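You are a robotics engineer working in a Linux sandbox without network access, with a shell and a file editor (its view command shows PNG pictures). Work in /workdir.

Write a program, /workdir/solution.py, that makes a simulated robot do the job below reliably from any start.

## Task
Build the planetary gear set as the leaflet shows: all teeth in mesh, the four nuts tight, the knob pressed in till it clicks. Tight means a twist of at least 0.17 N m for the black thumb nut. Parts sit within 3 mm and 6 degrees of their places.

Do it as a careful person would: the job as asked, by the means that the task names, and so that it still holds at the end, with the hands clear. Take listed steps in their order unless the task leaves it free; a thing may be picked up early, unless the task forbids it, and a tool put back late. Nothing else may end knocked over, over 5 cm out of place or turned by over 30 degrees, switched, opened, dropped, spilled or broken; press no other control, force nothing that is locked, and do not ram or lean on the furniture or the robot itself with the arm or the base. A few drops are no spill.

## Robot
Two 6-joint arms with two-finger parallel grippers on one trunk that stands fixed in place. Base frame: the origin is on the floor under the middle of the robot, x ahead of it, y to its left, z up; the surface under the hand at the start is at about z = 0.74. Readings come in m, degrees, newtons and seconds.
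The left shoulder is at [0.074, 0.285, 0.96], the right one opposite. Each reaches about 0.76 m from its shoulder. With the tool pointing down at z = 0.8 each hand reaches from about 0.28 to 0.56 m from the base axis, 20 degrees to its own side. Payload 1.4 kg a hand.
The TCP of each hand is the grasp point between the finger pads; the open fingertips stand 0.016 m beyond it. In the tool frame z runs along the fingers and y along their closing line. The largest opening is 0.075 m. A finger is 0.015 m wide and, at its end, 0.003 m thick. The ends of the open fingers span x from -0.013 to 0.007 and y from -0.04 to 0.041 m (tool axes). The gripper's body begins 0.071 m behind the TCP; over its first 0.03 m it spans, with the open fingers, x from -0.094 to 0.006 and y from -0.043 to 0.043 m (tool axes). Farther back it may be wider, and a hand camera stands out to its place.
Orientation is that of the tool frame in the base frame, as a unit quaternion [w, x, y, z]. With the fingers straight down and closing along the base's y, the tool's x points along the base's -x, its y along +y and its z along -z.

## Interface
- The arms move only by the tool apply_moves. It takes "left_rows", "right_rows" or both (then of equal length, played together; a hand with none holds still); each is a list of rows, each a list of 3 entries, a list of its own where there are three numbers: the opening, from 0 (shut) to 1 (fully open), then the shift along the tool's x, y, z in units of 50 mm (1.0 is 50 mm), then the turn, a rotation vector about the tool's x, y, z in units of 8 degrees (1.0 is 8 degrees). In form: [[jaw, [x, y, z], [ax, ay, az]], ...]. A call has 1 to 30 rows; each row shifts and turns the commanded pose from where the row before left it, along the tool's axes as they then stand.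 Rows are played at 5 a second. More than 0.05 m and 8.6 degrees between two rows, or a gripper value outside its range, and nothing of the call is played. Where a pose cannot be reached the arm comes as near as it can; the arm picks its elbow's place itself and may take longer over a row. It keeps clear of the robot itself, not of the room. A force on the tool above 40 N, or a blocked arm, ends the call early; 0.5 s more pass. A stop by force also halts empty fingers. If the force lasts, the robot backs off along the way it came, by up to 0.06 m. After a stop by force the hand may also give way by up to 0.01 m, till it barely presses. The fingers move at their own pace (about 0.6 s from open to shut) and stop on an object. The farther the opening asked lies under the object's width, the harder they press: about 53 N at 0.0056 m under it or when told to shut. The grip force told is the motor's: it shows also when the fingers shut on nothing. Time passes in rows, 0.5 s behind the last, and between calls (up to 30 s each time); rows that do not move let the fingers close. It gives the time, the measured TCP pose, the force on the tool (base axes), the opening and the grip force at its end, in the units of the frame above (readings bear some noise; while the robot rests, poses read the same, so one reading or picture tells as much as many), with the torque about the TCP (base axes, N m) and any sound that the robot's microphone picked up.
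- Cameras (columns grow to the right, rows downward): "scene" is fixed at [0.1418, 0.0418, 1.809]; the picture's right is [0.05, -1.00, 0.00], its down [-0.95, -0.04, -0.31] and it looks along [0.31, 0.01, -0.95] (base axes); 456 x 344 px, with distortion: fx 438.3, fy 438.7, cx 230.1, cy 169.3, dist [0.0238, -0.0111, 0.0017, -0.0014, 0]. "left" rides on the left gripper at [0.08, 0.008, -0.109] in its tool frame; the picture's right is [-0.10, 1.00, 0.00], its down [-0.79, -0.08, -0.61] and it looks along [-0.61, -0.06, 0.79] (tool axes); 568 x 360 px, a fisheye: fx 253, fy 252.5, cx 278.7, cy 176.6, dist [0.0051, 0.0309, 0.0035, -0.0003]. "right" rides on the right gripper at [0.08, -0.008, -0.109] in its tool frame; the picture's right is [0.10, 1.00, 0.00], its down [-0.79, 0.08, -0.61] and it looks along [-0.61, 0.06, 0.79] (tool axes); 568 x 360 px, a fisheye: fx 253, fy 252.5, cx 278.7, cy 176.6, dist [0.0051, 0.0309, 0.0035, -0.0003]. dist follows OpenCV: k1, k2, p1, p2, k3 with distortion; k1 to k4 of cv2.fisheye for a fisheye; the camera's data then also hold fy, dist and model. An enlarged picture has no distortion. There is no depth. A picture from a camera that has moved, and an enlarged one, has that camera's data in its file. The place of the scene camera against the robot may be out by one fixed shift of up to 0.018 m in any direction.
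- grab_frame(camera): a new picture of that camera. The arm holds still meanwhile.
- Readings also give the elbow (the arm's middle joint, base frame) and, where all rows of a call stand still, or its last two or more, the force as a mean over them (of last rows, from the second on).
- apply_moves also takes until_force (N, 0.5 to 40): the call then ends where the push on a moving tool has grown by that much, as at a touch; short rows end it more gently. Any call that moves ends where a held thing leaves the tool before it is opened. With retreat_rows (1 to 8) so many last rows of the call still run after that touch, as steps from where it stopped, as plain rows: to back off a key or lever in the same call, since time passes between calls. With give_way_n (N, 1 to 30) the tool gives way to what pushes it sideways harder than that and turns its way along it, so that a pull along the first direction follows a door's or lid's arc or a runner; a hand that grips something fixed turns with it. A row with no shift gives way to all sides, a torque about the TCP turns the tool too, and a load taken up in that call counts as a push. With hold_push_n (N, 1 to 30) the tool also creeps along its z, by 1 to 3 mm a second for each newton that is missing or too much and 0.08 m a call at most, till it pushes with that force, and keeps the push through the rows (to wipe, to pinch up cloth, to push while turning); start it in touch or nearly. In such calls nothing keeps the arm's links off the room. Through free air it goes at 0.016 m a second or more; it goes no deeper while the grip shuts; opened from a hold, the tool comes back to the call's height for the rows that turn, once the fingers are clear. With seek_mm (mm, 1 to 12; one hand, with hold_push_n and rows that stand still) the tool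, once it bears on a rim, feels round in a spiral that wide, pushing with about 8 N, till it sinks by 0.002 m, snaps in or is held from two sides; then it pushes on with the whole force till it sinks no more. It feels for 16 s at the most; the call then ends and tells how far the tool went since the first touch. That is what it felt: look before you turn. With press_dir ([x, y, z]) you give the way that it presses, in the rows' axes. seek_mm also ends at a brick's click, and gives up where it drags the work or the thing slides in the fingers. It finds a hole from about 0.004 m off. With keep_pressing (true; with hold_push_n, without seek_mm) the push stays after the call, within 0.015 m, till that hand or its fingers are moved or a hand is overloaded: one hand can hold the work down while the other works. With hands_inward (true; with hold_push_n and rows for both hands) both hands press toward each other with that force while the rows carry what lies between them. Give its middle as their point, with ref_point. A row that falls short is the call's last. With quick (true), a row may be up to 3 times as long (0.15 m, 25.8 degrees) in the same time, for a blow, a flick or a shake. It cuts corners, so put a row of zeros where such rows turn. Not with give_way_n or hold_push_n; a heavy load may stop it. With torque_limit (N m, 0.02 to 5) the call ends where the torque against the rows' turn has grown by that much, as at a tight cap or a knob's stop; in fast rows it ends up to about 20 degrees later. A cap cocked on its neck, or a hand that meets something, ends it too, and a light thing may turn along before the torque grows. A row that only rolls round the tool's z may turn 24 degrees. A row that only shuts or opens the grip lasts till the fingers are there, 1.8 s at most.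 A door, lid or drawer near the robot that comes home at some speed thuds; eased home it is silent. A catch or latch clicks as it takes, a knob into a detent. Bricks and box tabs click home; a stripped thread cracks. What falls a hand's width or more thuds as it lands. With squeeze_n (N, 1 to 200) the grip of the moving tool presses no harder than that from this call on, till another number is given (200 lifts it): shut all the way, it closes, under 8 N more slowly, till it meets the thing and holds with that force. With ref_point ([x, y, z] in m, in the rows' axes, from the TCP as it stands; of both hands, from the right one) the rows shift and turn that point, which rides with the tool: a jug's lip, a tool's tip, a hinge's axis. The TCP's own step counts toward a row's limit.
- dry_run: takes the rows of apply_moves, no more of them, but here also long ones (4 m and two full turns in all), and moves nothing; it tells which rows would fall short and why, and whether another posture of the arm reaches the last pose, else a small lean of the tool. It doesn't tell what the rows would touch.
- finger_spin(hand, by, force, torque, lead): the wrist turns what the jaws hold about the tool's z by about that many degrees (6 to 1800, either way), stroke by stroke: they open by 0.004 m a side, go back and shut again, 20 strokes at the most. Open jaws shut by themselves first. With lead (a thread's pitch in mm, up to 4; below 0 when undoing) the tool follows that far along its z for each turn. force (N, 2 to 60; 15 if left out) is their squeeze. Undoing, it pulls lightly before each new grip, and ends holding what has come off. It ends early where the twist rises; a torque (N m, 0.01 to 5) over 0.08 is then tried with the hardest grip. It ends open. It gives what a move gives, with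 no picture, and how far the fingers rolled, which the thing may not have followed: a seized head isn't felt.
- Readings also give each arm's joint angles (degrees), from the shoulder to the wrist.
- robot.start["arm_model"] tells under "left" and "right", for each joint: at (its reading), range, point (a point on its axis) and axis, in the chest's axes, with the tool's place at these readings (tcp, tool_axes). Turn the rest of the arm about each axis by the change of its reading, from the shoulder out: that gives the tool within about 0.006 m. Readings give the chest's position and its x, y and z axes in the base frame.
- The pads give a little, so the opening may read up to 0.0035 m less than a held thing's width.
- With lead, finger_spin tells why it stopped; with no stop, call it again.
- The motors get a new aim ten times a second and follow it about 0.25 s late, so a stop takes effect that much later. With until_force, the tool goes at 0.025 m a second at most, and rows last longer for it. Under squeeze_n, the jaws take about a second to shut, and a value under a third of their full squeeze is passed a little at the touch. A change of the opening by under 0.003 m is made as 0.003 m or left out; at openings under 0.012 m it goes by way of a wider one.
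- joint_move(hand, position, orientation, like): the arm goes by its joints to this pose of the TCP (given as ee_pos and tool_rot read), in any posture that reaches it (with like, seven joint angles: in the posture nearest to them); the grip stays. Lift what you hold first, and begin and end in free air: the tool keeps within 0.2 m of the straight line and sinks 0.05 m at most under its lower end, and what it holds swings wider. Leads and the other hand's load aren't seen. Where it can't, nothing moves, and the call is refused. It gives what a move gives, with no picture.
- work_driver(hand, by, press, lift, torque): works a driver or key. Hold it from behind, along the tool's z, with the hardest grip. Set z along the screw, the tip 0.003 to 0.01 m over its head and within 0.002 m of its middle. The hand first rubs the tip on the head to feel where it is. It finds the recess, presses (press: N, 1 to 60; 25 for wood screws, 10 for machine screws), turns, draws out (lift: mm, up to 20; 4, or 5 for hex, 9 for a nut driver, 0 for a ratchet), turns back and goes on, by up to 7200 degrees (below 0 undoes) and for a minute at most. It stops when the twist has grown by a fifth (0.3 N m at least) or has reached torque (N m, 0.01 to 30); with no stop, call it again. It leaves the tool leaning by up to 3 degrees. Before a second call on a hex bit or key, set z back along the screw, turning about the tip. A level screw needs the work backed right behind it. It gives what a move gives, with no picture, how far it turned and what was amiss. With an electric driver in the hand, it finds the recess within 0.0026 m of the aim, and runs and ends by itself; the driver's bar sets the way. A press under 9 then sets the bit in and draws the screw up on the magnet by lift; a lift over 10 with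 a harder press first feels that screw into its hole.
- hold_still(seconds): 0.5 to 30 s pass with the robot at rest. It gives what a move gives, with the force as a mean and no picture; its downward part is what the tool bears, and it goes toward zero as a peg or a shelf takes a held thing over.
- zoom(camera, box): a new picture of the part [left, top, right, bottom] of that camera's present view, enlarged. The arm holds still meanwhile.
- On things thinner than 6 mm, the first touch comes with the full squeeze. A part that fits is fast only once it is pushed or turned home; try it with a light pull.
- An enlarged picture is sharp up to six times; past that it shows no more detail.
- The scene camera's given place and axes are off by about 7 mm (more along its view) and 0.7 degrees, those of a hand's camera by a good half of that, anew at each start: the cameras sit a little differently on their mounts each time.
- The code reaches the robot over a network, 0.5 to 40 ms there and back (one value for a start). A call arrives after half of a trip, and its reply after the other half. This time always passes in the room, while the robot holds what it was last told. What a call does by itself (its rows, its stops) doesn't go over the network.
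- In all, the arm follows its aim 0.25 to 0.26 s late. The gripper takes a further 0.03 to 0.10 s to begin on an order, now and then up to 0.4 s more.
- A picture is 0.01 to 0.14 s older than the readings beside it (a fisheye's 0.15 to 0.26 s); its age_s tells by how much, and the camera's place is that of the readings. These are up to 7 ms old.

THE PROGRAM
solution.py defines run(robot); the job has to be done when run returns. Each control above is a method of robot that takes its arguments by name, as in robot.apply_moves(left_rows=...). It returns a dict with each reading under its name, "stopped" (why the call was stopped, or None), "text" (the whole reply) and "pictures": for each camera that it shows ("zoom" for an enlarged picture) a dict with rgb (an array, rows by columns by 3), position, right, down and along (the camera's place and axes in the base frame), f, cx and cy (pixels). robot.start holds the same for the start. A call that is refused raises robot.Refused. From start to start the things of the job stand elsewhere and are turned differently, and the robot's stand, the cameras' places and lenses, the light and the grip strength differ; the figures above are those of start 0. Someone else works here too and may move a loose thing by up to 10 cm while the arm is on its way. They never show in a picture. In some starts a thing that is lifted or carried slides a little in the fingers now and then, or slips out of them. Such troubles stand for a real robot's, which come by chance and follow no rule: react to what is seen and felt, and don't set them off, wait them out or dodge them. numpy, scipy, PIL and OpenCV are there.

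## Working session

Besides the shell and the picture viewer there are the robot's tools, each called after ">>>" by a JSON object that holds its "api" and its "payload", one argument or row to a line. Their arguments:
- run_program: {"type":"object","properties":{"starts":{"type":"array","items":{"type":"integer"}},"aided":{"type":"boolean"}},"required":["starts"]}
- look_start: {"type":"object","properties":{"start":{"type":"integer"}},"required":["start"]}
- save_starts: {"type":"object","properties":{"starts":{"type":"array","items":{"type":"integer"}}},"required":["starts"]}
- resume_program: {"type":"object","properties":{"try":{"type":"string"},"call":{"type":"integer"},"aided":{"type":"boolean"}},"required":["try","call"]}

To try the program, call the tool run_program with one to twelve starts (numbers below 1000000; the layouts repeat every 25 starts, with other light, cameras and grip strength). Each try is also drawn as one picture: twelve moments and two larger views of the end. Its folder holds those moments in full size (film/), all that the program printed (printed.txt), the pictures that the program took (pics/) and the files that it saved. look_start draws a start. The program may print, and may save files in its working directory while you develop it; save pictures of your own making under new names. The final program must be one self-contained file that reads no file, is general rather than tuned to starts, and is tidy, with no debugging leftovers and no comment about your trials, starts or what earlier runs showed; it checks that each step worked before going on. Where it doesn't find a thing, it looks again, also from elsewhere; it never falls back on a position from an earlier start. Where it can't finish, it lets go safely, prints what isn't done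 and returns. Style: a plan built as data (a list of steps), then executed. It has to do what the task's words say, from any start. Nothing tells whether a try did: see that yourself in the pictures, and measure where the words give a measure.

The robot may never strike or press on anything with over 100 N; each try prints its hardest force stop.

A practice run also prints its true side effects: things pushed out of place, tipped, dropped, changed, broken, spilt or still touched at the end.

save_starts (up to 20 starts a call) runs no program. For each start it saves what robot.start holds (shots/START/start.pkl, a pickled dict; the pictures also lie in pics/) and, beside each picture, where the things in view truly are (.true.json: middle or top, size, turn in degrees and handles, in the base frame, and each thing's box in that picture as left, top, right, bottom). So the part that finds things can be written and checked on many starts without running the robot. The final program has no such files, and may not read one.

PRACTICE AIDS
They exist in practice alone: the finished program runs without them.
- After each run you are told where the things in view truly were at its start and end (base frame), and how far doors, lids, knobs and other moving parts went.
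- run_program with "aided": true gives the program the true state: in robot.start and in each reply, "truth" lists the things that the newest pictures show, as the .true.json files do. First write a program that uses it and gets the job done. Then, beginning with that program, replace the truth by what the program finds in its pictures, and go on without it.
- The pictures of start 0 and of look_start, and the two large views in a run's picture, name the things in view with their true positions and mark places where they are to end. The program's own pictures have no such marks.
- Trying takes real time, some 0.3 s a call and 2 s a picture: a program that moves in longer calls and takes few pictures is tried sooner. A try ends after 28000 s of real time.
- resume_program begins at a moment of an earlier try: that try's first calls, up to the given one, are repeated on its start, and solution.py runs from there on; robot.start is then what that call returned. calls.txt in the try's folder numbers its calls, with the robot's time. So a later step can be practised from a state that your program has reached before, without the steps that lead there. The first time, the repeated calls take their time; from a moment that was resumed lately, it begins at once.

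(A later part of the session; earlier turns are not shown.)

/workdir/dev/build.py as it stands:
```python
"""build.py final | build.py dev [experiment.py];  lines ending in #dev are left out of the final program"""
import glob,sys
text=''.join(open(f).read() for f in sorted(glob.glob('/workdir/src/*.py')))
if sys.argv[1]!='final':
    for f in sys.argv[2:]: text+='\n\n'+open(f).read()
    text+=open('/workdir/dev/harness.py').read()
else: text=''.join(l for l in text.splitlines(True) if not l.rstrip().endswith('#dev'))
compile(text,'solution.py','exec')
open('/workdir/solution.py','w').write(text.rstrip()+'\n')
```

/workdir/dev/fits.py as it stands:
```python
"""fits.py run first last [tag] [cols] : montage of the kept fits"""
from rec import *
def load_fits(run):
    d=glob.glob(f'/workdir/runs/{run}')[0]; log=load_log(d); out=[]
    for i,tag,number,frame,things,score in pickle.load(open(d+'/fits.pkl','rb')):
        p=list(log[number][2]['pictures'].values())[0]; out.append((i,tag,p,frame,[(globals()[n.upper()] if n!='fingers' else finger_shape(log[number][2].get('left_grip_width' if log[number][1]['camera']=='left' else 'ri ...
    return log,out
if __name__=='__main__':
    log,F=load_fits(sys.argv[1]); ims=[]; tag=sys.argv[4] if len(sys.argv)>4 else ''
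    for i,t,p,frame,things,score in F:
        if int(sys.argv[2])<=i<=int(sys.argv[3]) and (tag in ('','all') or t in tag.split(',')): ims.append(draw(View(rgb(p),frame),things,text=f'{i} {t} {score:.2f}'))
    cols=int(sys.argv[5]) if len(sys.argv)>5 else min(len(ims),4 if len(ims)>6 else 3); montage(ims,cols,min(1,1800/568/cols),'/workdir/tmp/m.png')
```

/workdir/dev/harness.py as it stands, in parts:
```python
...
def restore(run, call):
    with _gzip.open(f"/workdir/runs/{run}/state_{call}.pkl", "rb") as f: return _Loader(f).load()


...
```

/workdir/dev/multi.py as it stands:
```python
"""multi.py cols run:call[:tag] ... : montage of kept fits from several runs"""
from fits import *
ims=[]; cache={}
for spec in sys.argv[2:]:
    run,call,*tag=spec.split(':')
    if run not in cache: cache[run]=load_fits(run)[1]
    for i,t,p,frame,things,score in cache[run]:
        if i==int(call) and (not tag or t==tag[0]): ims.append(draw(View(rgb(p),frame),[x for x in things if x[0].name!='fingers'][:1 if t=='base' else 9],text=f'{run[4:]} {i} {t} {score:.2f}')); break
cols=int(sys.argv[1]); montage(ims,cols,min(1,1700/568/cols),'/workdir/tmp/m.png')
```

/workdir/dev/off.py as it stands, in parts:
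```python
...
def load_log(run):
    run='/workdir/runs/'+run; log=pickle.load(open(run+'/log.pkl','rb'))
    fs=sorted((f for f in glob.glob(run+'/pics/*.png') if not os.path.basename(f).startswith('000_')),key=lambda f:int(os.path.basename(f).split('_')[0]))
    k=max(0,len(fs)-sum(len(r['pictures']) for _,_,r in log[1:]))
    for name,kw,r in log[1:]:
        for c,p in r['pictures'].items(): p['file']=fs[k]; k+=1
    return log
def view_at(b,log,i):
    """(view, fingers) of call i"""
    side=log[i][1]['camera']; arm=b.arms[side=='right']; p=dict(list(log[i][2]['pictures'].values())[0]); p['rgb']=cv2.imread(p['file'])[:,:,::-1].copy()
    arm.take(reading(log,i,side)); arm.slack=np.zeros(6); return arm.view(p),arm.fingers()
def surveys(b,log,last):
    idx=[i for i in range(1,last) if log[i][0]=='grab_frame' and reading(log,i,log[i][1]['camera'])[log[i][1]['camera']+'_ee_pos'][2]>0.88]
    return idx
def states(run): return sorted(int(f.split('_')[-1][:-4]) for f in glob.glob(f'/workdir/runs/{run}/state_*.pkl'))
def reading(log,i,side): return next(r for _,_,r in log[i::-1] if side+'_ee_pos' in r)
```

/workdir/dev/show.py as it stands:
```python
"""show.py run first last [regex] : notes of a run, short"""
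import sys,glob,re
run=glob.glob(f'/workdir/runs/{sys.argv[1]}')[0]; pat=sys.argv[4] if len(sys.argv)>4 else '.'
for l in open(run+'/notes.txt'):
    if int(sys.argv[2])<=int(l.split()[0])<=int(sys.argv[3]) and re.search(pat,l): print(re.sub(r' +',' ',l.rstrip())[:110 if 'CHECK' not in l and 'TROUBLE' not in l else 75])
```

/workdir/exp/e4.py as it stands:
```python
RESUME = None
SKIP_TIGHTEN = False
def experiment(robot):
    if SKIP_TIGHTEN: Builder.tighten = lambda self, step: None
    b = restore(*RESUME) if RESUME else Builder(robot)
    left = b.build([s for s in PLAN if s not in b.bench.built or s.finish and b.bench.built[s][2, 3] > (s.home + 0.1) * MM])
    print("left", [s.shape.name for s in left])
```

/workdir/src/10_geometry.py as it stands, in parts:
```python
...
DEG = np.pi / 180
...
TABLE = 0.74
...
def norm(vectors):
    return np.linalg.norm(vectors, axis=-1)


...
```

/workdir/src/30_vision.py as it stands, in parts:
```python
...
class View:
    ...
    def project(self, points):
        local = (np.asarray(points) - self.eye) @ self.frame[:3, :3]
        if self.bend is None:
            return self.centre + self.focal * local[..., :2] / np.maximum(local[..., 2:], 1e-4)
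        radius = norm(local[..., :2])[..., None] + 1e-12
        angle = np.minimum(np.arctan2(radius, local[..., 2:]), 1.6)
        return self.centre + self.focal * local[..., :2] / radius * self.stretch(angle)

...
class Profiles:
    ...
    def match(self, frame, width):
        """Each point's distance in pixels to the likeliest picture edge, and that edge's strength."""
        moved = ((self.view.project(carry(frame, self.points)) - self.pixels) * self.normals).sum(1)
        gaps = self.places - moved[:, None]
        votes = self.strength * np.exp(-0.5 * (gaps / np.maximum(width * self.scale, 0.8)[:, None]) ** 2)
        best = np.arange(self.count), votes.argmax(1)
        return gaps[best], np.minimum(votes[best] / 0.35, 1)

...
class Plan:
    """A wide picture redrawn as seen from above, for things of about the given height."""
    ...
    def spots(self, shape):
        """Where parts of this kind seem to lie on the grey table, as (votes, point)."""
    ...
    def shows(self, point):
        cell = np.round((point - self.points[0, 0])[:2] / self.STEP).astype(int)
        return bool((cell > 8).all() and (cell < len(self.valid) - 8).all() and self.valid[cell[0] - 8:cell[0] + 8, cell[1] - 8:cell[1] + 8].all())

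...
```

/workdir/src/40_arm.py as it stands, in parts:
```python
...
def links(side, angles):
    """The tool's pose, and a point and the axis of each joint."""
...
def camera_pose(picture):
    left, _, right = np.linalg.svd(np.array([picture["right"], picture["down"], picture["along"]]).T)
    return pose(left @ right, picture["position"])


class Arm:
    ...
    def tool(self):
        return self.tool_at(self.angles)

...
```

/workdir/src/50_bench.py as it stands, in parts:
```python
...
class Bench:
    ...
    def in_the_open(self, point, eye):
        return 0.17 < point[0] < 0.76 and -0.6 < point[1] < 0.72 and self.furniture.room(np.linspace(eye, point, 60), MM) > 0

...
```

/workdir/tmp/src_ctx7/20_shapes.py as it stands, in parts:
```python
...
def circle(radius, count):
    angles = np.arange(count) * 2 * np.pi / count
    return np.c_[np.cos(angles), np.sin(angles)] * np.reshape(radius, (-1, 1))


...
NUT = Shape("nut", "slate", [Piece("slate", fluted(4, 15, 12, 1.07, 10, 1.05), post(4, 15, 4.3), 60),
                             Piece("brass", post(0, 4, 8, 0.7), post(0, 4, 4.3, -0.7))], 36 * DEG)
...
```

View /workdir/tmp/m.png

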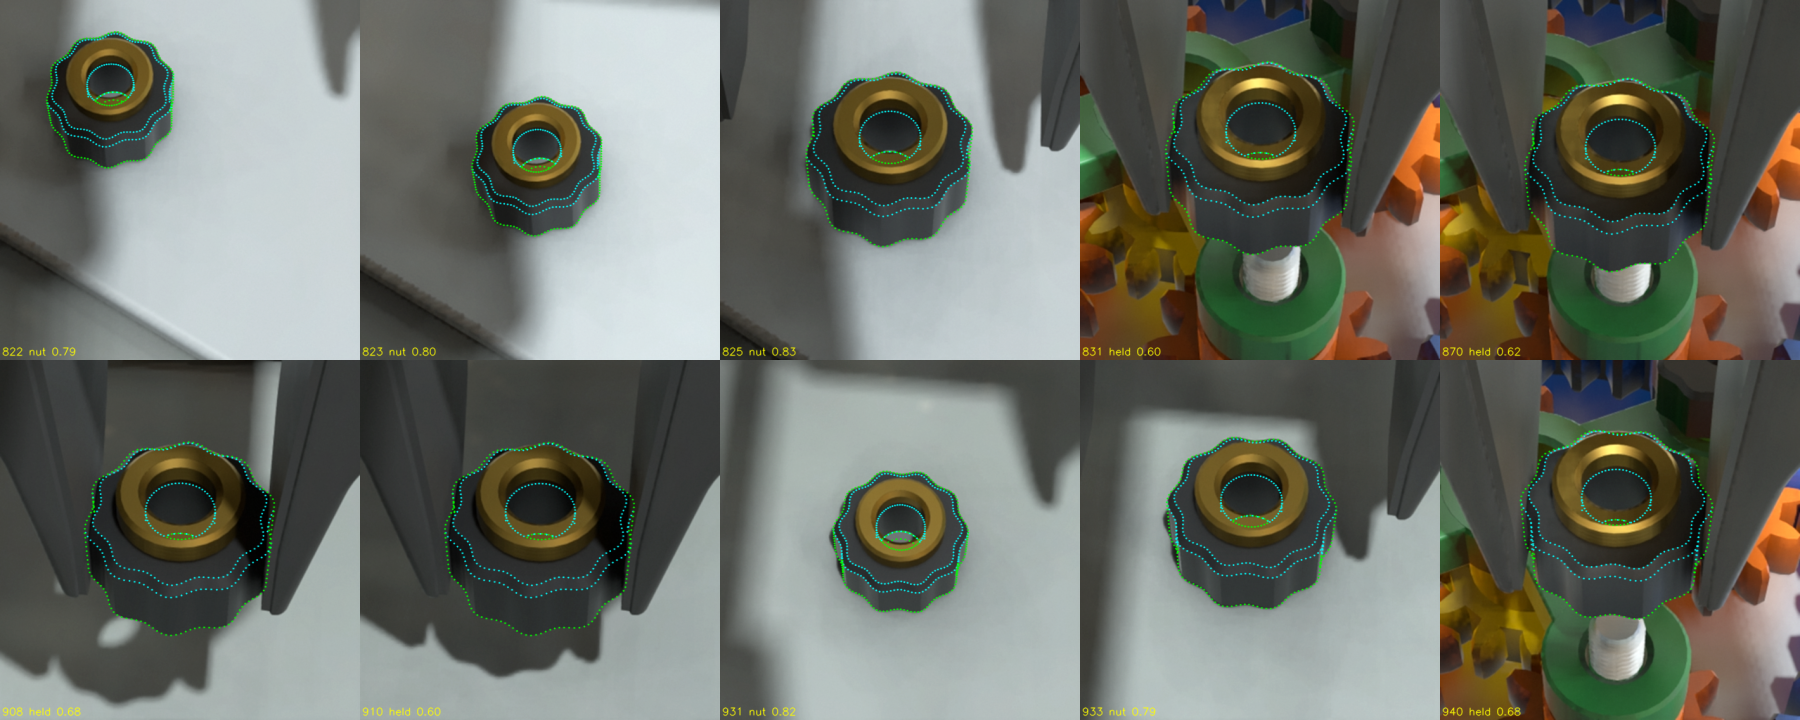

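```bash
cd /workdir; mkdir -p tmp/src_ctx8; cp src/* tmp/src_ctx8/
python - <<'E'
import glob,re,collections,numpy as np
good=collections.defaultdict(list); again=collections.defaultdict(list); held=collections.defaultdict(list)
for f in glob.glob('/workdir/runs/03[23]*/notes.txt'):
    L=open(f).read().splitlines(); last=None; ag=None; name=None
    for l in L:
        m=re.search(r'seen (\w+) ([\d.]+)',l)
        if m: last=(m[1],float(m[2])); ag=None
        m=re.search(r'again (\w+) ([\d.]+)',l)
        if m: ag=float(m[2])
        m=re.search(r'grip .* width ([\d.]+)',l)
        if m and last and float(m[1])>5:
            good[last[0]].append(last[1]); name=last[0]
            if ag is not None: again[last[0]].append(ag)
            last=None
        m=re.search(r'held ([\d.]+)',l)
        if m and name: held[name].append(float(m[1]))
for k in good: print(k,len(good[k]),'seen',np.sort(good[k])[:7],np.median(good[k]),'again',np.sort(again[k])[:6],'held',np.sort(held[k])[:5])
E
sed -n 1,93p src/30_vision.py | cut -c1-170 | grep -v '^$' | head -90; sed -n '/^class Shape/,/^def post/p' src/20_shapes.py | cut -c1-170 | head -50; grep -n "def gear_shape" -A6 src/20_shapes.py | cut -c1-200
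```

```text
ring 18 seen [0.62 0.63 0.66 0.67 0.67 0.68 0.69] 0.705 again [0.65 0.66 0.67 0.67 0.68 0.7 ] held [0.57 0.59 0.59 0.62 0.64]
bushing 89 seen [0.51 0.51 0.68 0.74 0.75 0.75 0.76] 0.84 again [0.02 0.26 0.49 0.56 0.68 0.73] held [0.53 0.57 0.57 0.67 0.68]
planet 89 seen [0.63 0.65 0.65 0.66 0.67 0.68 0.69] 0.79 again [0.06 0.13 0.21 0.66 0.67 0.71] held [0.62 0.7  0.71 0.73 0.73]
sun 17 seen [0.7  0.71 0.72 0.72 0.73 0.73 0.73] 0.74 again [0.74 0.74 0.75 0.77 0.77 0.79] held [0.65 0.66 0.69 0.72 0.72]
bridge 17 seen [0.65 0.66 0.66 0.67 0.67 0.67 0.67] 0.67 again [0.65 0.66 0.68 0.69 0.7  0.7 ] held [0.52 0.54 0.55 0.56 0.57]
nut 75 seen [0.6  0.69 0.76 0.76 0.77 0.79 0.79] 0.9 again [0.66 0.77 0.77 0.77 0.78 0.79] held [0.56 0.57 0.6  0.6  0.6 ]
knob 12 seen [0.74 0.74 0.76 0.78 0.78 0.79 0.79] 0.79 again [0.67 0.7  0.76 0.76 0.77 0.78] held [0.58 0.66 0.66 0.67 0.67]
# ---------------------------------------------------------------- pictures and model fitting
CHROMA = {"blue": (0.15, 0.28, 0.57), "orange": (0.62, 0.27, 0.11), "yellow": (0.54, 0.42, 0.04),
          "brass": (0.48, 0.36, 0.16), "green": (0.21, 0.52, 0.27), "red": (0.68, 0.17, 0.15),
          "sky": (0.264, 0.337, 0.399)}
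RIVALS = {"red": ("orange",), "orange": ("red", "brass"), "brass": ("orange",)}
MOST_TILT = {RING: 30 * DEG, BRIDGE: 30 * DEG, BUSHING: 90 * DEG, PLANET: np.pi, SUN: np.pi, NUT: np.pi, KNOB: np.pi}
SPOT_RADII = {RING: (55, 64, 75), BRIDGE: (0, 24, 54), PLANET: (0, 16, 30), SUN: (0, 16, 30), KNOB: (0, 14, 55),
              NUT: (0, 12, 20), BUSHING: (0, 6, 22)}
def likeness(rgb, colour):
    """0 to 1: how much of a part's colour there is in each pixel, whatever its brightness."""
    total = rgb.sum(-1, keepdims=True)
    chroma = (rgb - total / 3) / (total + 12)
    wanted = np.array(CHROMA[colour], np.float32) - np.float32(1 / 3)
    along = chroma @ (wanted / (wanted @ wanted))
    across = norm(chroma - along[..., None] * wanted) / norm(wanted)
    return np.clip(along, 0, 1) * np.exp(-(across / (0.1 + 0.25 * np.clip(along, 0, 2))) ** 2)
class View:
    """A picture with its lens and its camera's pose."""
    def __init__(self, picture, frame, gains=1.0, angles=None):
        self.rgb, self.frame, self.angles = (picture["rgb"] * gains).astype(np.float32), frame, angles
        self.focal = np.array([picture["f"], picture.get("fy", picture["f"])])
        self.centre = np.array([picture["cx"], picture["cy"]])
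        self.bend = np.array(picture["dist"]) if picture.get("model") == "fisheye" else None
        self.blurs = {}
        self.number = picture.get("number")  #dev
    @property
    def eye(self):
        return self.frame[:3, 3]
    def stretch(self, angle):
        return angle * (1 + np.polyval(np.r_[self.bend[::-1], 0], angle ** 2))
    def project(self, points):
        local = (np.asarray(points) - self.eye) @ self.frame[:3, :3]
        if self.bend is None:
            return self.centre + self.focal * local[..., :2] / np.maximum(local[..., 2:], 1e-4)
        radius = norm(local[..., :2])[..., None] + 1e-12
        angle = np.minimum(np.arctan2(radius, local[..., 2:]), 1.6)
        return self.centre + self.focal * local[..., :2] / radius * self.stretch(angle)
    def rays(self, pixels):
        plane = (np.asarray(pixels, float) - self.centre) / self.focal
        radius = norm(plane)[..., None] + 1e-12
        angles = np.linspace(0, 1.6, 400)
        angle = np.arctan(radius) if self.bend is None else np.interp(radius, self.stretch(angles), angles)
        return np.concatenate([plane / radius * np.sin(angle), np.cos(angle)], -1) @ self.frame[:3, :3].T
    def on_level(self, pixels, height):
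        rays = self.rays(pixels)
        return self.eye + rays * ((height - self.eye[2]) / np.minimum(rays[..., 2:], -0.02))
    def covers(self, pixels, margin=2):
        return ((pixels >= margin) & (pixels < np.array(self.rgb.shape[1::-1]) - 1 - margin)).all(-1)
    def sample(self, pixels, blur):
        if blur not in self.blurs:
            self.blurs[blur] = cv2.GaussianBlur(self.rgb, (0, 0), blur)
        grid = np.asarray(pixels, np.float32)
        return cv2.remap(self.blurs[blur], grid[..., 0], grid[..., 1], cv2.INTER_LINEAR, borderMode=cv2.BORDER_REPLICATE)
def first_hits(eye, rays, things):
    """The distance along each ray to the nearest of the things, and the colour there."""
    distance, colour = np.full(len(rays), np.inf), np.full(len(rays), "none", "U8")
    for shape, frame in things:
        local_eye, local_rays = carry(inverse(frame), eye), rays @ frame[:3, :3]
        for piece in shape.pieces:
            found = piece.hit(local_eye, local_rays)
            colour[found < distance] = piece.colour
            distance = np.minimum(distance, found)
    return distance, colour
def visible_edges(view, shape, frame, others, limit=1400):
    """Edge points of a model that the camera sees, with their direction and the colours on both sides."""
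    members, found = [(shape, np.eye(4)), *shape.riders], []
    for member, place in members:
        eye = carry(inverse(frame @ place), view.eye)
        for piece in filter(lambda piece: piece.edges, member.pieces):
            points, tangents, first, second, lengths = piece.edges
            sight = unit(points - eye)
            a, b = (first * sight).sum(1) < 0, (second * sight).sum(1) < 0
            outline = a != b
            keep = outline | (a & b & ((first * second).sum(1) < 0.8))
            side = np.cross(tangents[keep], sight[keep])
            outward = unit(side) * np.where(((first + second)[keep] * side).sum(1) < 0, -1, 1)[:, None]
class Shape:
    """A part's model. Its frame has z along the axis and the origin in the underside."""
    name: str
    colour: str
    pieces: list
    period: float = 0.0
    riders: tuple = ()

    def __post_init__(self):
        points = np.vstack([piece.mesh.reshape(-1, 3) for piece in self.pieces])
        self.height, self.radius = points[:, 2].max(), norm(points[:, :2]).max()
        self.middle = UP * self.height / 2
        self.size = np.hypot(2 * self.radius, self.height)
        self.points = thinned(points, self.size / 16)
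        for piece in self.pieces:
            others = [other for other in self.pieces if other is not piece and other.colour == piece.colour]
            if others and piece.edges:
                piece.join(others)

    @cached_property
    def skin(self):
        return np.vstack([piece.skin(1.2 * MM) for piece in self.pieces])

    def carrying(self, riders):
        """This model with others, given as (shape, frame), fixed to it."""
        loaded = copy(self)
        loaded.riders = riders
        return loaded


def post(low, high, radius, foot=0.0, head=0.0):
159:def gear_shape(name, colour, bore):
160-    flank = [(14.75, 1.9), (17.37, 2.3), (18.9, 1.7), (20.4, 0.87)]
161-    full, ridge = toothed(flank, 12), toothed(flank, 12, 0.4, 0.95)
162-    mouth, hole = (toothed([(r, r * share) for share in (0.22, 0.16, 0.1, 0.04)], 12) for r in (bore + 1, bore))
163-    return Shape(name, colour, [Piece(colour, [(0, ridge), (1.95, full), (10.05, full), (12, ridge)], [(0, mouth), (1, hole), (12, hole)]),
164-                                Piece(colour, post(12, 24, 11, 0, 0.6), post(12, 24, bore, 0, -1), 48)], 30 * DEG)
165-
```

```bash
cd /workdir; for f in runs/033*/notes.txt; do grep -H -B3 -A1 "again [a-z]* 0\.[0-4]" $f | grep -v settle | cut -c6-150 | grep -v "nut"; done | head -50; echo; grep -H -B6 "did not get to the planet" runs/033*/notes.txt | cut -c6-130 | grep -v grasp | head -30
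```

```text
033_start31/notes.txt-145 STEP 0 ring
033_start31/notes.txt-148   seen ring 0.70 tilt 1.35 [473.0 449.8 754.3] moved [-0.1 0.1 1.3]
033_start31/notes.txt-148  grasp ring left fit lean 0.00 in part 0.00 roll 0.00 open 30.50
033_start31/notes.txt:150   again ring 0.02 [-1.8 -0.7 -0.5 0.2 0.2 -0.2]
033_start31/notes.txt-150 TROUBLE the ring is not where it was 

033_start31/notes.txt-323 STEP 6 planet
033_start31/notes.txt-326   seen planet 0.88 tilt 0.24 [557.1 -42.1 757.2] moved [5.0 3.2 0.2]
033_start31/notes.txt-326  grasp planet right fit lean 15.00 in part 15.00 roll 0.00 open 38.00
033_start31/notes.txt:328   again planet 0.08 [0.4 1.7 0.5 0.3 -0.1 -0.3]
033_start31/notes.txt-328 TROUBLE the planet is not where it was ri(0,0,z14) bu(0,0,z14) bu(1,1,z14) pl(0,0,z14) bu(0,1,z14) bu(1,0,z14)

033_start31/notes.txt-400 STEP 8 planet
033_start31/notes.txt-403   seen planet 0.86 tilt 0.22 [556.9 -41.7 757.2] moved [-0.2 0.4 -0.0]
033_start31/notes.txt-403  grasp planet right fit lean 15.00 in part 15.00 roll 0.00 open 38.00
033_start31/notes.txt:405   again planet 0.06 [2.3 1.0 1.0 0.2 -0.4 0.0]
033_start33/notes.txt-379 STEP 8 planet
033_start33/notes.txt-382   seen planet 0.87 tilt 17.46 [556.5 -8.6 756.4] moved [5.6 5.6 -0.6]
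033_start33/notes.txt-382  grasp planet left fit lean 28.05 in part 15.00 roll 0.00 open 38.00
033_start33/notes.txt:385   again planet 0.11 [-1.7 4.5 1.5 0.2 0.1 0.5]
033_start33/notes.txt-385 TROUBLE the planet is not where it was ri(1,0,z14) bu(0,0,z14) bu(0,-0,z14) pl(0,1,z14) bu(1,-1,z14) pl(1,-1,z14) bu(1,
033_start33/notes.txt-388 STEP 8 planet
033_start33/notes.txt-392   seen planet 0.89 tilt 17.54 [556.7 -7.4 756.5] moved [0.2 1.2 0.1]
033_start33/notes.txt-392  grasp planet left fit lean 25.73 in part 15.00 roll 0.00 open 38.00
033_start33/notes.txt:396   again planet 0.13 [-3.9 5.5 3.0 -0.8 -0.2 -0.7]
033_start34/notes.txt-150 STEP 1 bushing
033_start34/notes.txt-154   seen bushing 0.79 tilt 0.83 [374.6 -336.7 753.2] moved [-6.2 0.6 -4.8]
033_start34/notes.txt-154  grasp bushing right fit lean 0.00 in part 0.00 roll 0.00 open 28.30
033_start34/notes.txt:156   again bushing 0.02 [-0.2 0.7 0.5 0.0 0.0 0.0]
033_start34/notes.txt-156 TROUBLE the bushing is not where it was ri(-1,0,z14)

033_start34/notes.txt-248 STEP 4 bushing
033_start34/notes.txt-251   seen bushing 0.94 tilt 1.17 [376.4 -337.2 749.2] moved [1.9 -0.5 -4.1]
033_start34/notes.txt-251  grasp bushing right fit lean 0.00 in part 0.00 roll 0.00 open 28.30
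033_start34/notes.txt:253   again bushing 0.02 [0.1 -0.5 -0.0 -0.0 -0.0 -0.0]

033_start34/notes.txt-382   seen planet 0.81 tilt 0.43 [557.7 -86.6 761.5] moved [19.8 7.9 4.5]
033_start34/notes.txt-383   seen planet 0.83 tilt 0.67 [553.6 -88.5 756.4] moved [-4.2 -1.9 -5.1]
033_start34/notes.txt-383  grasp planet right fit lean 7.50 in part 7.50 roll 0.00 open 38.00
033_start34/notes.txt:385   again planet 0.07 [2.9 1.4 -0.9 0.1 0.1 -0.0]
033_start34/notes.txt-385 TROUBLE the planet is not where it was ri(0,-1,z14) bu(1,0,z14) bu(0,-1,z14) bu(-0,1,z14) pl(0,-1,z14) bu(-1,-0,z14) pl

033_start34/notes.txt-424 STEP 8 planet
033_start34/notes.txt-428   seen planet 0.86 tilt 0.56 [554.6 -86.8 755.5] moved [1.0 1.7 -0.9]
033_start34/notes.txt-428  grasp planet right fit lean 15.00 in part 15.00 roll 0.00 open 38.00
033_start34/notes.txt:431   again planet 0.21 [5.0 2.6 1.8 0.5 0.4 -0.8]

033_start34/notes.txt-541 STEP 9 sun
033_start34/notes.txt-545   seen sun 0.72 tilt 1.09 [429.0 241.8 757.4] moved [2.3 1.2 0.4]
033_start34/notes.txt-545  grasp sun left fit lean 0.00 in part 0.00 roll 0.00 open 38.00

033_start26/notes.txt-381   again planet 0.82 [-0.3 0.1 0.5 0.4 0.7 -0.1]
033_start26/notes.txt-382    settle [2.7 -0.8 1.1 -0.2 -0.3 0.4]
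033_start26/notes.txt-383    settle [2.1 0.4 1.6 0.2 -0.4 0.2]
033_start26/notes.txt-384    settle [2.2 0.9 0.6 0.2 -0.2 0.0]
033_start26/notes.txt-385    settle [3.3 0.5 1.1 0.0 -0.6 -0.0]
033_start26/notes.txt:388 TROUBLE the hand did not get to the planet ri(0,0,z14) bu(0,0,z14) bu(-0,0,z14) pl(-0,0,z14) bu(-1,

033_start35/notes.txt-327   again planet 0.72 [-0.4 -0.1 -0.6 -0.5 -0.1 0.3]
033_start35/notes.txt-328    settle [-1.3 0.1 -3.7 -0.1 0.3 -0.0]
033_start35/notes.txt-329    settle [1.1 1.4 5.5 -0.2 -0.3 0.4]
033_start35/notes.txt-330    settle [-1.2 0.8 -3.2 0.0 0.1 -0.2]
033_start35/notes.txt-331    settle [1.7 0.6 5.4 0.0 -0.3 -0.1]
033_start35/notes.txt:334 TROUBLE the hand did not get to the planet ri(-1,-1,z14) bu(0,-0,z14) pl(-0,-1,z14) bu(-0,-1,z14) b
```

```bash
cd /workdir; python dev/multi.py 4 033_start31:150 033_start31:328 033_start31:405 033_start33:385 033_start33:396 033_start34:156 033_start34:253 033_start34:385 033_start34:431 033_start34:382 033_start34:383 033_start31:326
```

```text
(no output)
```

View /workdir/tmp/m.png

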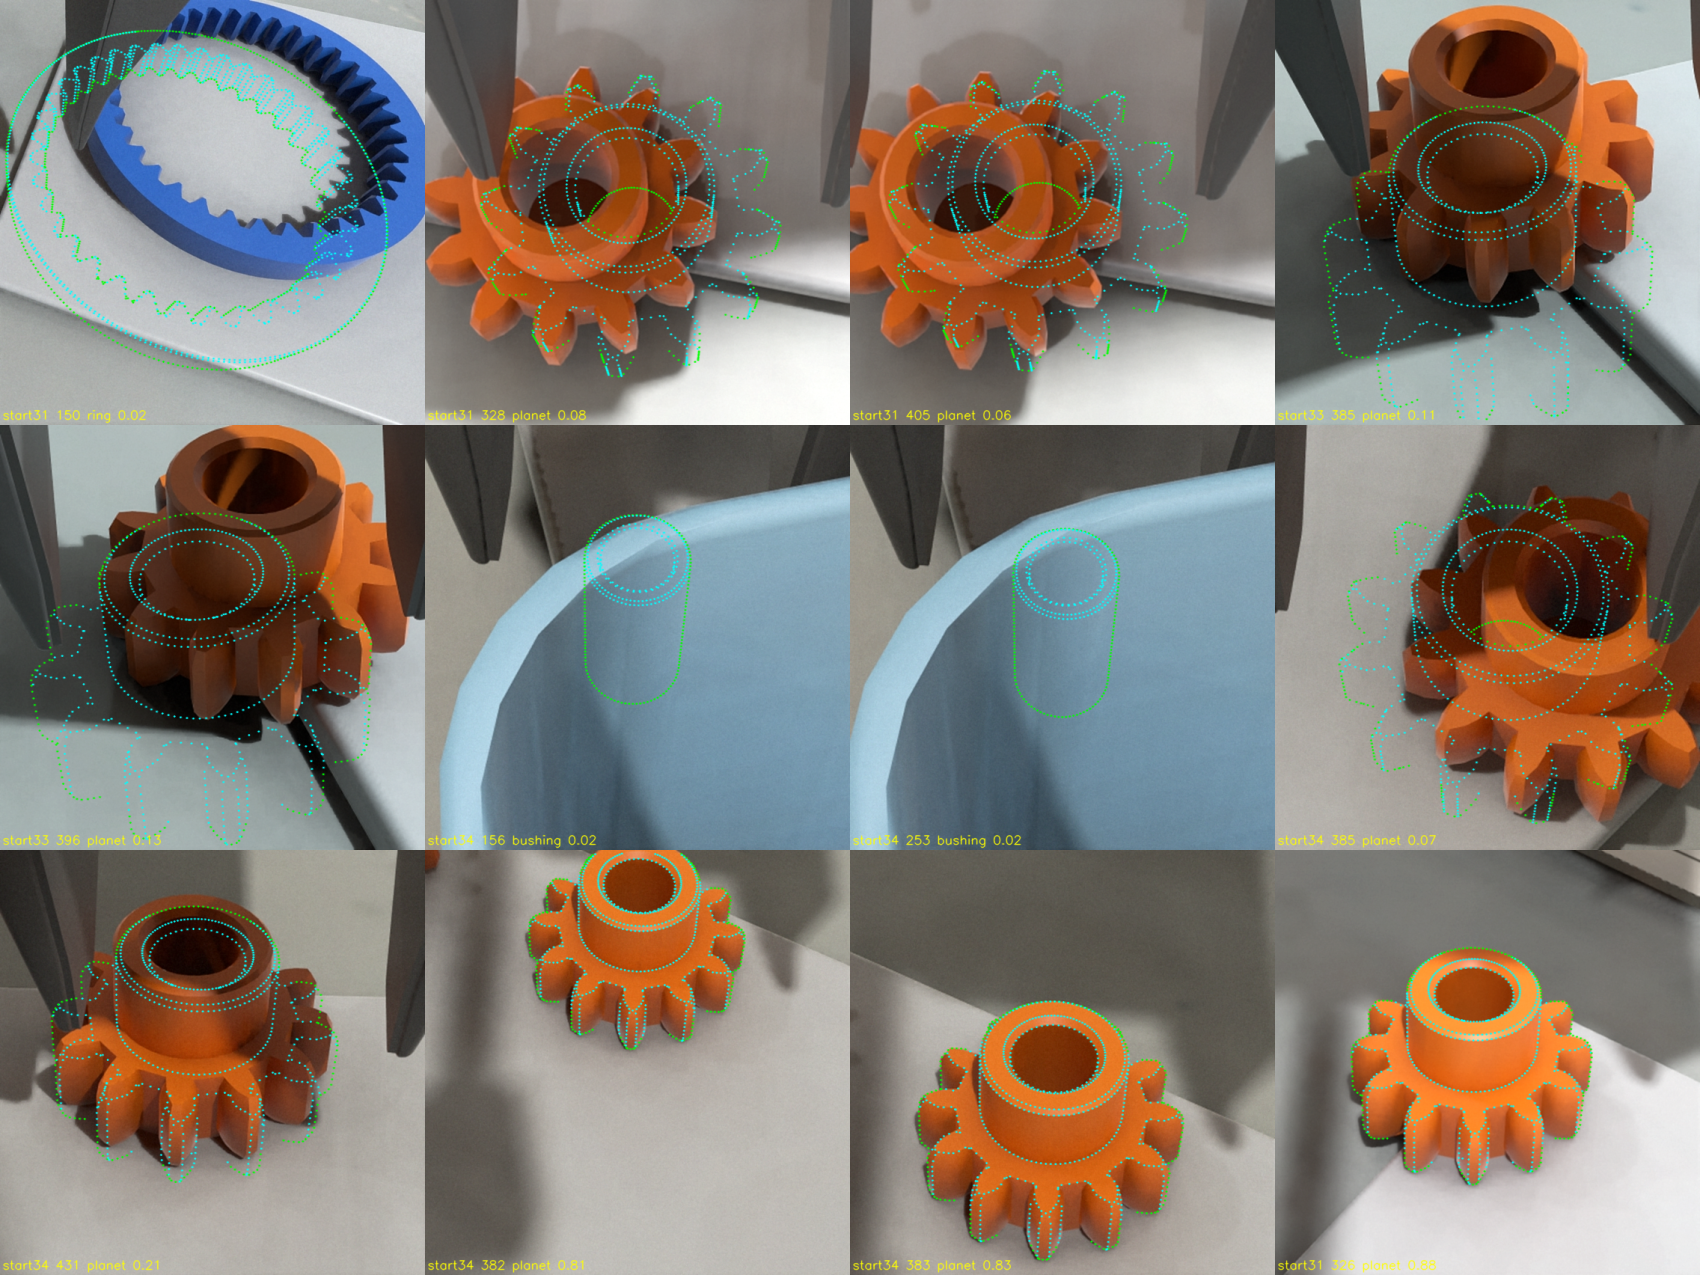

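```bash
cd /workdir; python - <<'E'
import sys; sys.path.insert(0,'dev')
from off import *
np.set_printoptions(suppress=True,linewidth=200)
for run,c,side in (('033_start31',405,'right'),('033_start33',396,'left'),('033_start34',431,'right'),('033_start46',642,'right')):
    log=load_log(run); print(run)
    for i in range(c-3,c+4):
        n,kw,r=log[i]
        if n=='zoom':
            p=r['pictures']['zoom']; print(i,'zoom',np.round(np.array(p['position'])*1000,1),np.round(p['along'],3),{k:p[k] for k in p if 'age' in k})
        elif side+'_ee_pos' in r: print(i,n,len(kw.get(side+'_rows',[])),r['t'],np.array(r[side+'_ee_pos'])*1000,r[side+'_joint angles'],r['stopped'])
    print([np.round(np.r_[np.array(row[1])*50,np.array(row[2])*8],1).tolist() for row in log[c-1][1][side+'_rows'][-9:]])
E
```

```text
033_start31
402 apply_moves 15 924.8 [542.  -29.2 835.4] [28.5, 57.2, 0.0, 53.6, 44.4, 87.1, 0.2] None
403 zoom [444.  -97.1 900.5] [ 0.729  0.506 -0.46 ] {'age_s': 0.192}
404 apply_moves 22 930.4 [565.9 -20.2 815. ] [20.0, 74.1, 0.0, 30.0, 67.3, 72.7, 105.8] None
405 zoom [546.2  18.  943.5] [ 0.146 -0.308 -0.94 ] {'age_s': 0.198}
406 apply_moves 11 933.4 [561.2 -20.8 785.2] [19.9, 74.9, 0.0, 35.4, 62.1, 71.7, 106.0] None
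407 apply_moves 22 938.3 [560.4 -20.5 784.8] [20.1, 74.8, 0.0, 35.4, 62.4, 72.5, 106.0] None
408 apply_moves 22 943.2 [561.8 -20.5 785.9] [20.1, 74.5, 0.0, 35.7, 61.8, 72.5, 105.6] None
[[1.6, 5.5, -7.6, -0.1, 0.8, 7.1], [-0.4, 1.3, 1.6, 0.9, 0.7, 7.4], [-0.3, 1.3, 1.7, 1.0, 0.7, 7.4], [0.0, 0.0, 0.0, 0.0, 0.0, 0.0], [-2.3, -0.2, 6.7, 0.1, -0.0, 0.0], [-0.8, -0.1, 2.2, 0.0, -0.0, 0.0], [-0.8, -0.1, 2.2, 0.0, -0.0, 0.0], [0, 0, 0, 0, 0, 0], [0, 0, 0, 0, 0, 0]]
033_start33
393 joint_move 0 827.2 [299.7 407.  966.3] [-20.9, 0.1, 0.0, 106.8, 66.1, 88.8, -24.3] None
394 apply_moves 0 831.7 [299.5 407.  966.2] [-20.9, 0.1, 0.0, 106.8, 66.1, 88.8, -24.3] None
395 apply_moves 28 837.9 [560.5 -16.7 794.6] [27.6, 71.8, 0.0, 36.6, 44.5, 76.9, 14.2] None
396 zoom [459.7  50.2 856.1] [ 0.755 -0.495 -0.43 ] {'age_s': 0.175}
397 apply_moves 10 840.7 [566.6 -20.  780.2] [27.6, 73.4, 0.0, 37.0, 41.1, 76.8, 14.4] None
398 apply_moves 22 845.6 [568.9 -18.8 785.6] [27.5, 72.6, 0.0, 37.6, 40.8, 77.1, 14.2] None
399 apply_moves 22 850.5 [569.1 -19.5 790.3] [27.5, 72.7, 0.0, 36.3, 42.0, 77.0, 14.1] None
[[-11.4, -11.6, 17.6, 1.6, -0.3, 0.5], [-11.0, -10.9, 17.8, 1.6, -0.3, 0.5], [-0.0, -0.0, -0.0, 0.0, -0.0, 0.0], [5.7, 3.9, 9.6, -0.1, 0.2, -0.1], [1.9, 1.5, 4.2, -0.0, -0.0, 0.0], [0.7, 0.5, 1.4, -0.0, 0.0, -0.0], [0.7, 0.5, 1.4, -0.0, -0.0, 0.0], [0, 0, 0, 0, 0, 0], [0, 0, 0, 0, 0, 0]]
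033_start34
428 zoom [ 446.8 -132.   901.2] [ 0.802  0.416 -0.427] {'age_s': 0.185}
429 joint_move 0 963.8 [554.4 -75.7 838.1] [24.6, 51.5, 0.0, 64.2, 37.4, 90.6, 0.2] None
430 apply_moves 11 966.6 [567.5 -64.9 796.6] [25.1, 69.3, 0.0, 37.9, 54.3, 98.2, 29.5] None
431 zoom [453.9 -65.  871.4] [ 0.847  0.002 -0.531] {'age_s': 0.175}
432 apply_moves 11 969.5 [572.2 -62.1 785.2] [25.1, 70.6, 0.0, 38.1, 51.9, 98.2, 29.5] None
433 apply_moves 1 970.4 [574.  -61.7 786.2] [25.1, 70.5, 0.0, 38.2, 51.3, 98.1, 29.5] None
434 apply_moves 4 971.7 [574.5 -61.6 819. ] [25.1, 68.1, 0.0, 35.7, 55.4, 98.2, 29.5] None
[[-3.2, 1.5, 2.3, 1.8, 0.9, 5.6], [-1.1, 1.7, 7.2, 1.8, 0.8, 5.5], [-0.9, 1.9, 7.0, 1.9, 0.6, 5.5], [-0.0, 0.0, 0.0, 0.0, -0.0, 0.0], [2.4, -0.5, 4.8, 0.1, 0.1, -0.0], [0.8, -0.2, 1.6, 0.0, 0.0, -0.0], [0.8, -0.2, 1.6, 0.0, 0.0, -0.0], [0, 0, 0, 0, 0, 0], [0, 0, 0, 0, 0, 0]]
033_start46
639 apply_moves 16 1304.2 [ 534.1 -149.4  824. ] [17.3, 49.8, 0.0, 68.7, 43.6, 88.8, -0.9] None
640 zoom [ 432.8 -192.9  903.3] [ 0.759  0.326 -0.563] {'age_s': 0.218}
641 apply_moves 14 1308.0 [ 556.  -145.3  795.4] [19.5, 69.9, 0.0, 36.2, 68.3, 84.2, -56.2] None
642 zoom [ 538.1 -238.   893.1] [ 0.133  0.702 -0.7  ] {'age_s': 0.233}
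643 apply_moves 11 1310.9 [ 556.6 -144.9  775.5] [19.5, 70.6, 0.0, 39.5, 64.2, 84.0, -56.8] None
644 apply_moves 1 1311.8 [ 559.  -144.5  777.3] [19.5, 71.3, 0.0, 37.6, 65.2, 84.1, -56.9] None
645 apply_moves 1 1312.8 [ 560. -146.  777.] [19.3, 71.3, 0.0, 37.7, 65.0, 84.2, -56.8] None
[[-1.9, -1.7, 0.4, -1.5, 0.8, -7.1], [-1.1, -1.8, 4.1, -1.6, 0.6, -7.1], [-0.9, -2.0, 4.1, -1.7, 0.4, -7.1], [0.0, 0.0, 0.0, -0.0, -0.0, -0.0], [1.2, 0.7, 5.7, -0.1, 0.1, 0.0], [0.4, 0.2, 1.9, -0.0, 0.0, 0.0], [0.4, 0.3, 1.9, -0.0, 0.0, 0.0], [0, 0, 0, 0, 0, 0], [0, 0, 0, 0, 0, 0]]
```

```bash
cd /workdir; sed -n 1,58p src/40_arm.py | cut -c1-170 | grep -v '^$' | sed -n 8,48p; python - <<'E'
import sys; sys.path.insert(0,'dev')
from off import *
np.set_printoptions(suppress=True,linewidth=200,precision=1)
for run,c,side in (('033_start31',405,'right'),('033_start33',396,'left'),('033_start34',431,'right'),('033_start46',642,'right'),('033_start46',543,'right')):
    log=load_log(run); b=restore(run,max(s for s in states(run) if s<=c)); arm=b.arms[side=='right']
    while log[c][0]!='zoom': c+=1
    side=log[c][1]['camera']; arm=b.arms[side=='right']
    v,_=view_at(b,log,c); p=log[c][2]['pictures']['zoom']
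    want=links(side,arm.angles)[0]@arm.given_mount
    print(run,(camera_pose(p)-want)[:3,3]*1000,(v.frame-arm.tool@arm.mount)[:3,3]*1000,(v.angles-arm.angles)/DEG, arm.angles/DEG)
E
```

```text
DEAD_BAND = FRICTION + BACKLASH
RUN_UP_WAYS = np.array([1, 0, 0, 0, 1, 1])
MOST_SAG = 1.5 * DEG
TRUNK_FRONT = 0.15
FULL_OPENING = 75 * MM
POINTING_DOWN = np.diag([-1.0, 1.0, -1.0])
def links(side, angles):
    """The tool's pose, and a point and the axis of each joint."""
    first = pose(rz(angles[0]), SHOULDERS[side])
    second = first @ pose(ry(angles[1]), [0.02, 0, 0])
    third = second @ pose(ry(angles[2] - np.pi / 2), [0, 0, 0.264])
    fourth = third @ pose(ry(angles[3]), [0.245, 0, 0.06])
    fifth = fourth @ pose(rz(-angles[4]), [0.074, 0, 0])
    tool = fifth @ pose(rx(angles[5])) @ pose(ry(np.pi / 2), [0.1663, 0, -0.044])
    points = np.array([frame[:3, 3] for frame in (first, second, third, fourth, fifth, fifth)])
    return tool, points, np.array([UP, second[:3, 1], third[:3, 1], fourth[:3, 1], -fifth[:3, 2], fifth[:3, 0]])
def joint_angles(side, tool):
    """The angles that give a tool pose; where it is too far, those of the stretched arm."""
    wrist = carry(tool, [-0.044, 0, -0.1663]) - SHOULDERS[side]
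    turn = heading(wrist)
    axes = rz(-turn) @ tool[:3, :3]
    sway, pitch = -np.arcsin(np.clip(axes[1, 2], -1, 1)), np.arctan2(-axes[2, 2], axes[0, 2])
    out, up = np.hypot(*wrist[:2]) - 0.02 - 0.074 * np.cos(pitch), wrist[2] + 0.074 * np.sin(pitch)
    span, way = np.clip(np.hypot(out, up), 0.05, 0.5137), np.arctan2(out, up)
    lift = way - np.arccos((0.264 ** 2 + span ** 2 - 0.245 ** 2 - 0.06 ** 2) / (0.528 * span))
    forearm = np.arctan2(0.264 * np.cos(lift) - span * np.cos(way), span * np.sin(way) - 0.264 * np.sin(lift)) + np.arctan2(0.06, 0.245)
    roll = (ry(pitch) @ rz(-sway)).T @ axes @ ry(-np.pi / 2)
    return np.array([turn, lift, forearm - lift + np.pi / 2, pitch - forearm, sway, np.arctan2(roll[2, 1], roll[1, 1])])
def joint_rates(side, angles, point):
    """How a point that rides with the tool shifts and turns with each joint."""
    _, points, axes = links(side, angles)
    return np.hstack([np.cross(axes, point - points), axes]).T
def aimed(position, facing=0.0, lean=0.0):
    """A tool pose that points down, with the camera behind it as seen along facing, and leans that way."""
    return pose(rz(facing) @ ry(-lean) @ POINTING_DOWN, position)
def camera_pose(picture):
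    left, _, right = np.linalg.svd(np.array([picture["right"], picture["down"], picture["along"]]).T)
    return pose(left @ right, picture["position"])
033_start31 [ 0.1 -0.5 -0.3] [ 0.1 -0.5 -0.3] [-0.1  0.1 -0.2  0.2 -0.  -0.1] [ 20.   74.1  30.   67.3 -17.3 105.8]
033_start33 [ 0.3 -0.4 -0.4] [ 0.3 -0.4 -0.4] [-0.   0.3 -0.5  0.3 -0.  -0. ] [-27.7  71.8  36.6  44.5  13.1 -14.2]
033_start34 [-0.3 -0.  -0.2] [-0.4 -0.  -0.2] [ 0.  -0.   0.1 -0.   0.  -0.1] [25.1 69.3 37.9 54.3  8.2 29.5]
033_start46 [-0.3  0.4  0.2] [-0.3  0.4  0.2] [ 0.  -0.1  0.2 -0.1 -0.   0.1] [ 19.5  70.   36.2  68.3  -5.8 -56.2]
033_start46 [0.1 0.3 0. ] [0.1 0.3 0. ] [ 0.  -0.   0.  -0.1  0.   0.1] [ 44.1  32.8  89.1  59.3  -0.2 103.8]
```

```bash
cd /workdir; python dev/show.py 033_start31 404 418 'settle|grip|held [0-9]' | head; python dev/show.py 033_start33 395 410 'settle|grip|held [0-9]'|head;  python dev/show.py 033_start34 430 440 'settle|grip|held [0-9]'|head -5; python - <<'E'
import sys; sys.path.insert(0,'dev')
from off import *
np.set_printoptions(suppress=True,linewidth=200,precision=1)
import re
rows=[]
for run in sorted(glob.glob('/workdir/runs/033*')):
    run=os.path.basename(run); log=load_log(run)
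    for l in open(f'/workdir/runs/{run}/notes.txt'):
        m=re.match(r'(\d+)\s+again (\w+) ([\d.]+) \[(.*)\]',l)
        if m:
            c=int(m[1]); 
            while log[c][0]!='zoom': c-=1
            side=log[c][1]['camera']; r=reading(log,c,side); j=r[side+'_joint angles']; d=np.array(m[4].split(),float)
            rows.append((j[3],float(m[3]),norm(d[:3]),m[2],run[9:],c))
rows.sort()
for r in rows[:26]: print('%.0f %.2f %.1f'%r[:3],*r[3:],end=' | ')
print(); a=np.array([r[:3] for r in rows])
for lo,hi in ((45,55),(55,70),(70,90),(90,150)): s=a[(a[:,0]>=lo)&(a[:,0]<hi)]; print(lo,len(s),np.percentile(s[:,2],[50,90,100]))
E
```

```text
406 settle [2.6 -0.1 3.7 -0.5 -0.8 0.3]
407 settle [2.6 1.3 3.7 0.1 -0.7 0.3]
408 settle [1.1 1.2 2.7 -0.1 -0.2 -0.0]
409 settle [0.5 0.8 3.5 -0.1 -0.4 -0.1]
410 grip [1.5 0.7 3.4 0.0 -0.5 -0.2] width 19.80
415 held 0.71 [3.7 -0.2 1.4 -0.1 0.1 -0.7]
416 settle [-3.4 5.1 0.1 0.6 -0.9 -0.9]
417 settle [2.0 2.5 1.5 0.4 -0.5 0.2]
418 settle [1.0 0.4 1.5 -0.1 -0.3 0.0]
397 settle [-0.8 -0.4 6.5 -0.0 -0.2 -0.1]
398 settle [-2.2 0.3 1.3 0.0 0.4 -0.2]
399 settle [-2.4 1.0 -3.4 0.1 0.4 -0.0]
400 settle [-0.8 1.0 0.6 0.3 -0.0 -0.1]
401 grip [0.1 0.5 0.6 0.2 -0.2 0.1] width 20.40
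405 held 0.90 [-6.9 0.2 -1.0 -10.1 -3.0 -34.8]
406 settle [-11.2 12.9 -13.9 3.4 3.0 -35.9]
407 settle [-1.2 1.0 0.3 -0.3 0.2 -0.0]
408 settle [-1.3 0.2 -0.8 0.1 -0.0 -0.3]
432 settle [0.5 -0.4 0.5 0.2 -0.3 0.0]
433 grip [-1.3 -1.2 -0.2 0.0 0.1 0.0] width 20.80
437 held 0.81 [-8.1 0.2 1.6 0.1 0.8 0.6]
438 settle [-0.0 -9.6 -10.5 0.1 0.0 0.7]
439 settle [-1.5 -0.7 -1.9 -0.3 0.0 0.3]
30 0.06 2.7 planet 31 405 | 30 0.72 0.7 planet 35 327 | 31 0.08 1.8 planet 31 328 | 36 0.07 3.3 planet 34 385 | 36 0.75 0.5 planet 42 321 | 36 0.18 2.8 nut 46 642 | 36 0.81 2.1 bushing 45 203 | 37 0.13 7.4 planet 33 396 | 37 0.66 2.4 bridge 44 484 | 37 0.83 6.0 planet 31 359 | 37 0.11 5.0 planet 33 385 | 37 0.82 1.8 planet 41 348 | 38 0.71 1.1 planet 26 294 | 38 0.76 4.1 planet 31 336 | 38 0.21 5.9 planet 34 431 | 38 0.79 2.2 planet 33 360 | 38 0.81 2.1 planet 34 395 | 38 0.90 0.8 planet 41 377 | 38 0.91 1.5 nut 26 776 | 39 0.77 3.3 planet 34 281 | 39 0.99 1.1 bushing 26 185 | 40 0.78 0.8 bushing 26 213 | 40 0.76 0.8 planet 30 324 | 40 0.77 2.0 planet 37 347 | 40 0.87 0.9 planet 35 357 | 40 0.91 1.2 planet 45 361 | 
45 35 [1.1 2.1 2.7]
55 39 [1.3 2.5 5.1]
70 41 [0.9 2.1 2.6]
90 65 [0.8 2.5 3.4]
```

```bash
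cd /workdir; python - <<'E'
import sys; sys.path.insert(0,'dev')
from off import *
np.set_printoptions(suppress=True,linewidth=200,precision=3)
run='033_start45'; log=load_log(run); b=restore(run,684)
ims=[]
for c in [i for i in range(728,775) if log[i][0]=='grab_frame' and log[i][1]['camera']=='right'][:12]:
    v,f=view_at(b,log,c); pl=Plan(v,TABLE+0.016,f); tgt=np.array([0.354,-0.334,0.752])
    sp=[(round(float(s),2),p[:2].round(3).tolist(),bool(b.bench.in_the_open(p,v.eye))) for s,p in pl.spots(NUT)]
    print(c,pl.shows(tgt),[s for s in sp if norm(np.array(s[1])-tgt[:2])<0.03],len(sp))
    px=v.project(tgt).astype(int); im=np.uint8(np.clip(v.rgb,0,255)).copy(); cv2.circle(im,tuple(px.tolist()),22,(255,0,0),1); cv2.putText(im,str(c),(5,20),0,0.7,(255,255,0),2); ims.append(im)
ims=ims[:3]+ims[-3:]
cv2.imwrite('tmp/m.png',np.vstack([np.hstack(ims[:3]),np.hstack(ims[3:6])])[:,:,::-1])
E
```

```text
730 False [(0.29, [0.343, -0.328], True), (0.32, [0.379, -0.321], True)] 8
733 True [(0.35, [0.375, -0.35], True)] 5
736 False [] 5
739 False [] 2
743 True [(0.37, [0.349, -0.336], True)] 5
746 True [(0.47, [0.346, -0.336], True)] 3
749 False [] 9
753 True [(0.39, [0.35, -0.313], True)] 5
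766 False [] 10
768 False [] 7
771 False [] 6
773 True [(0.25, [0.345, -0.335], True)] 5
```

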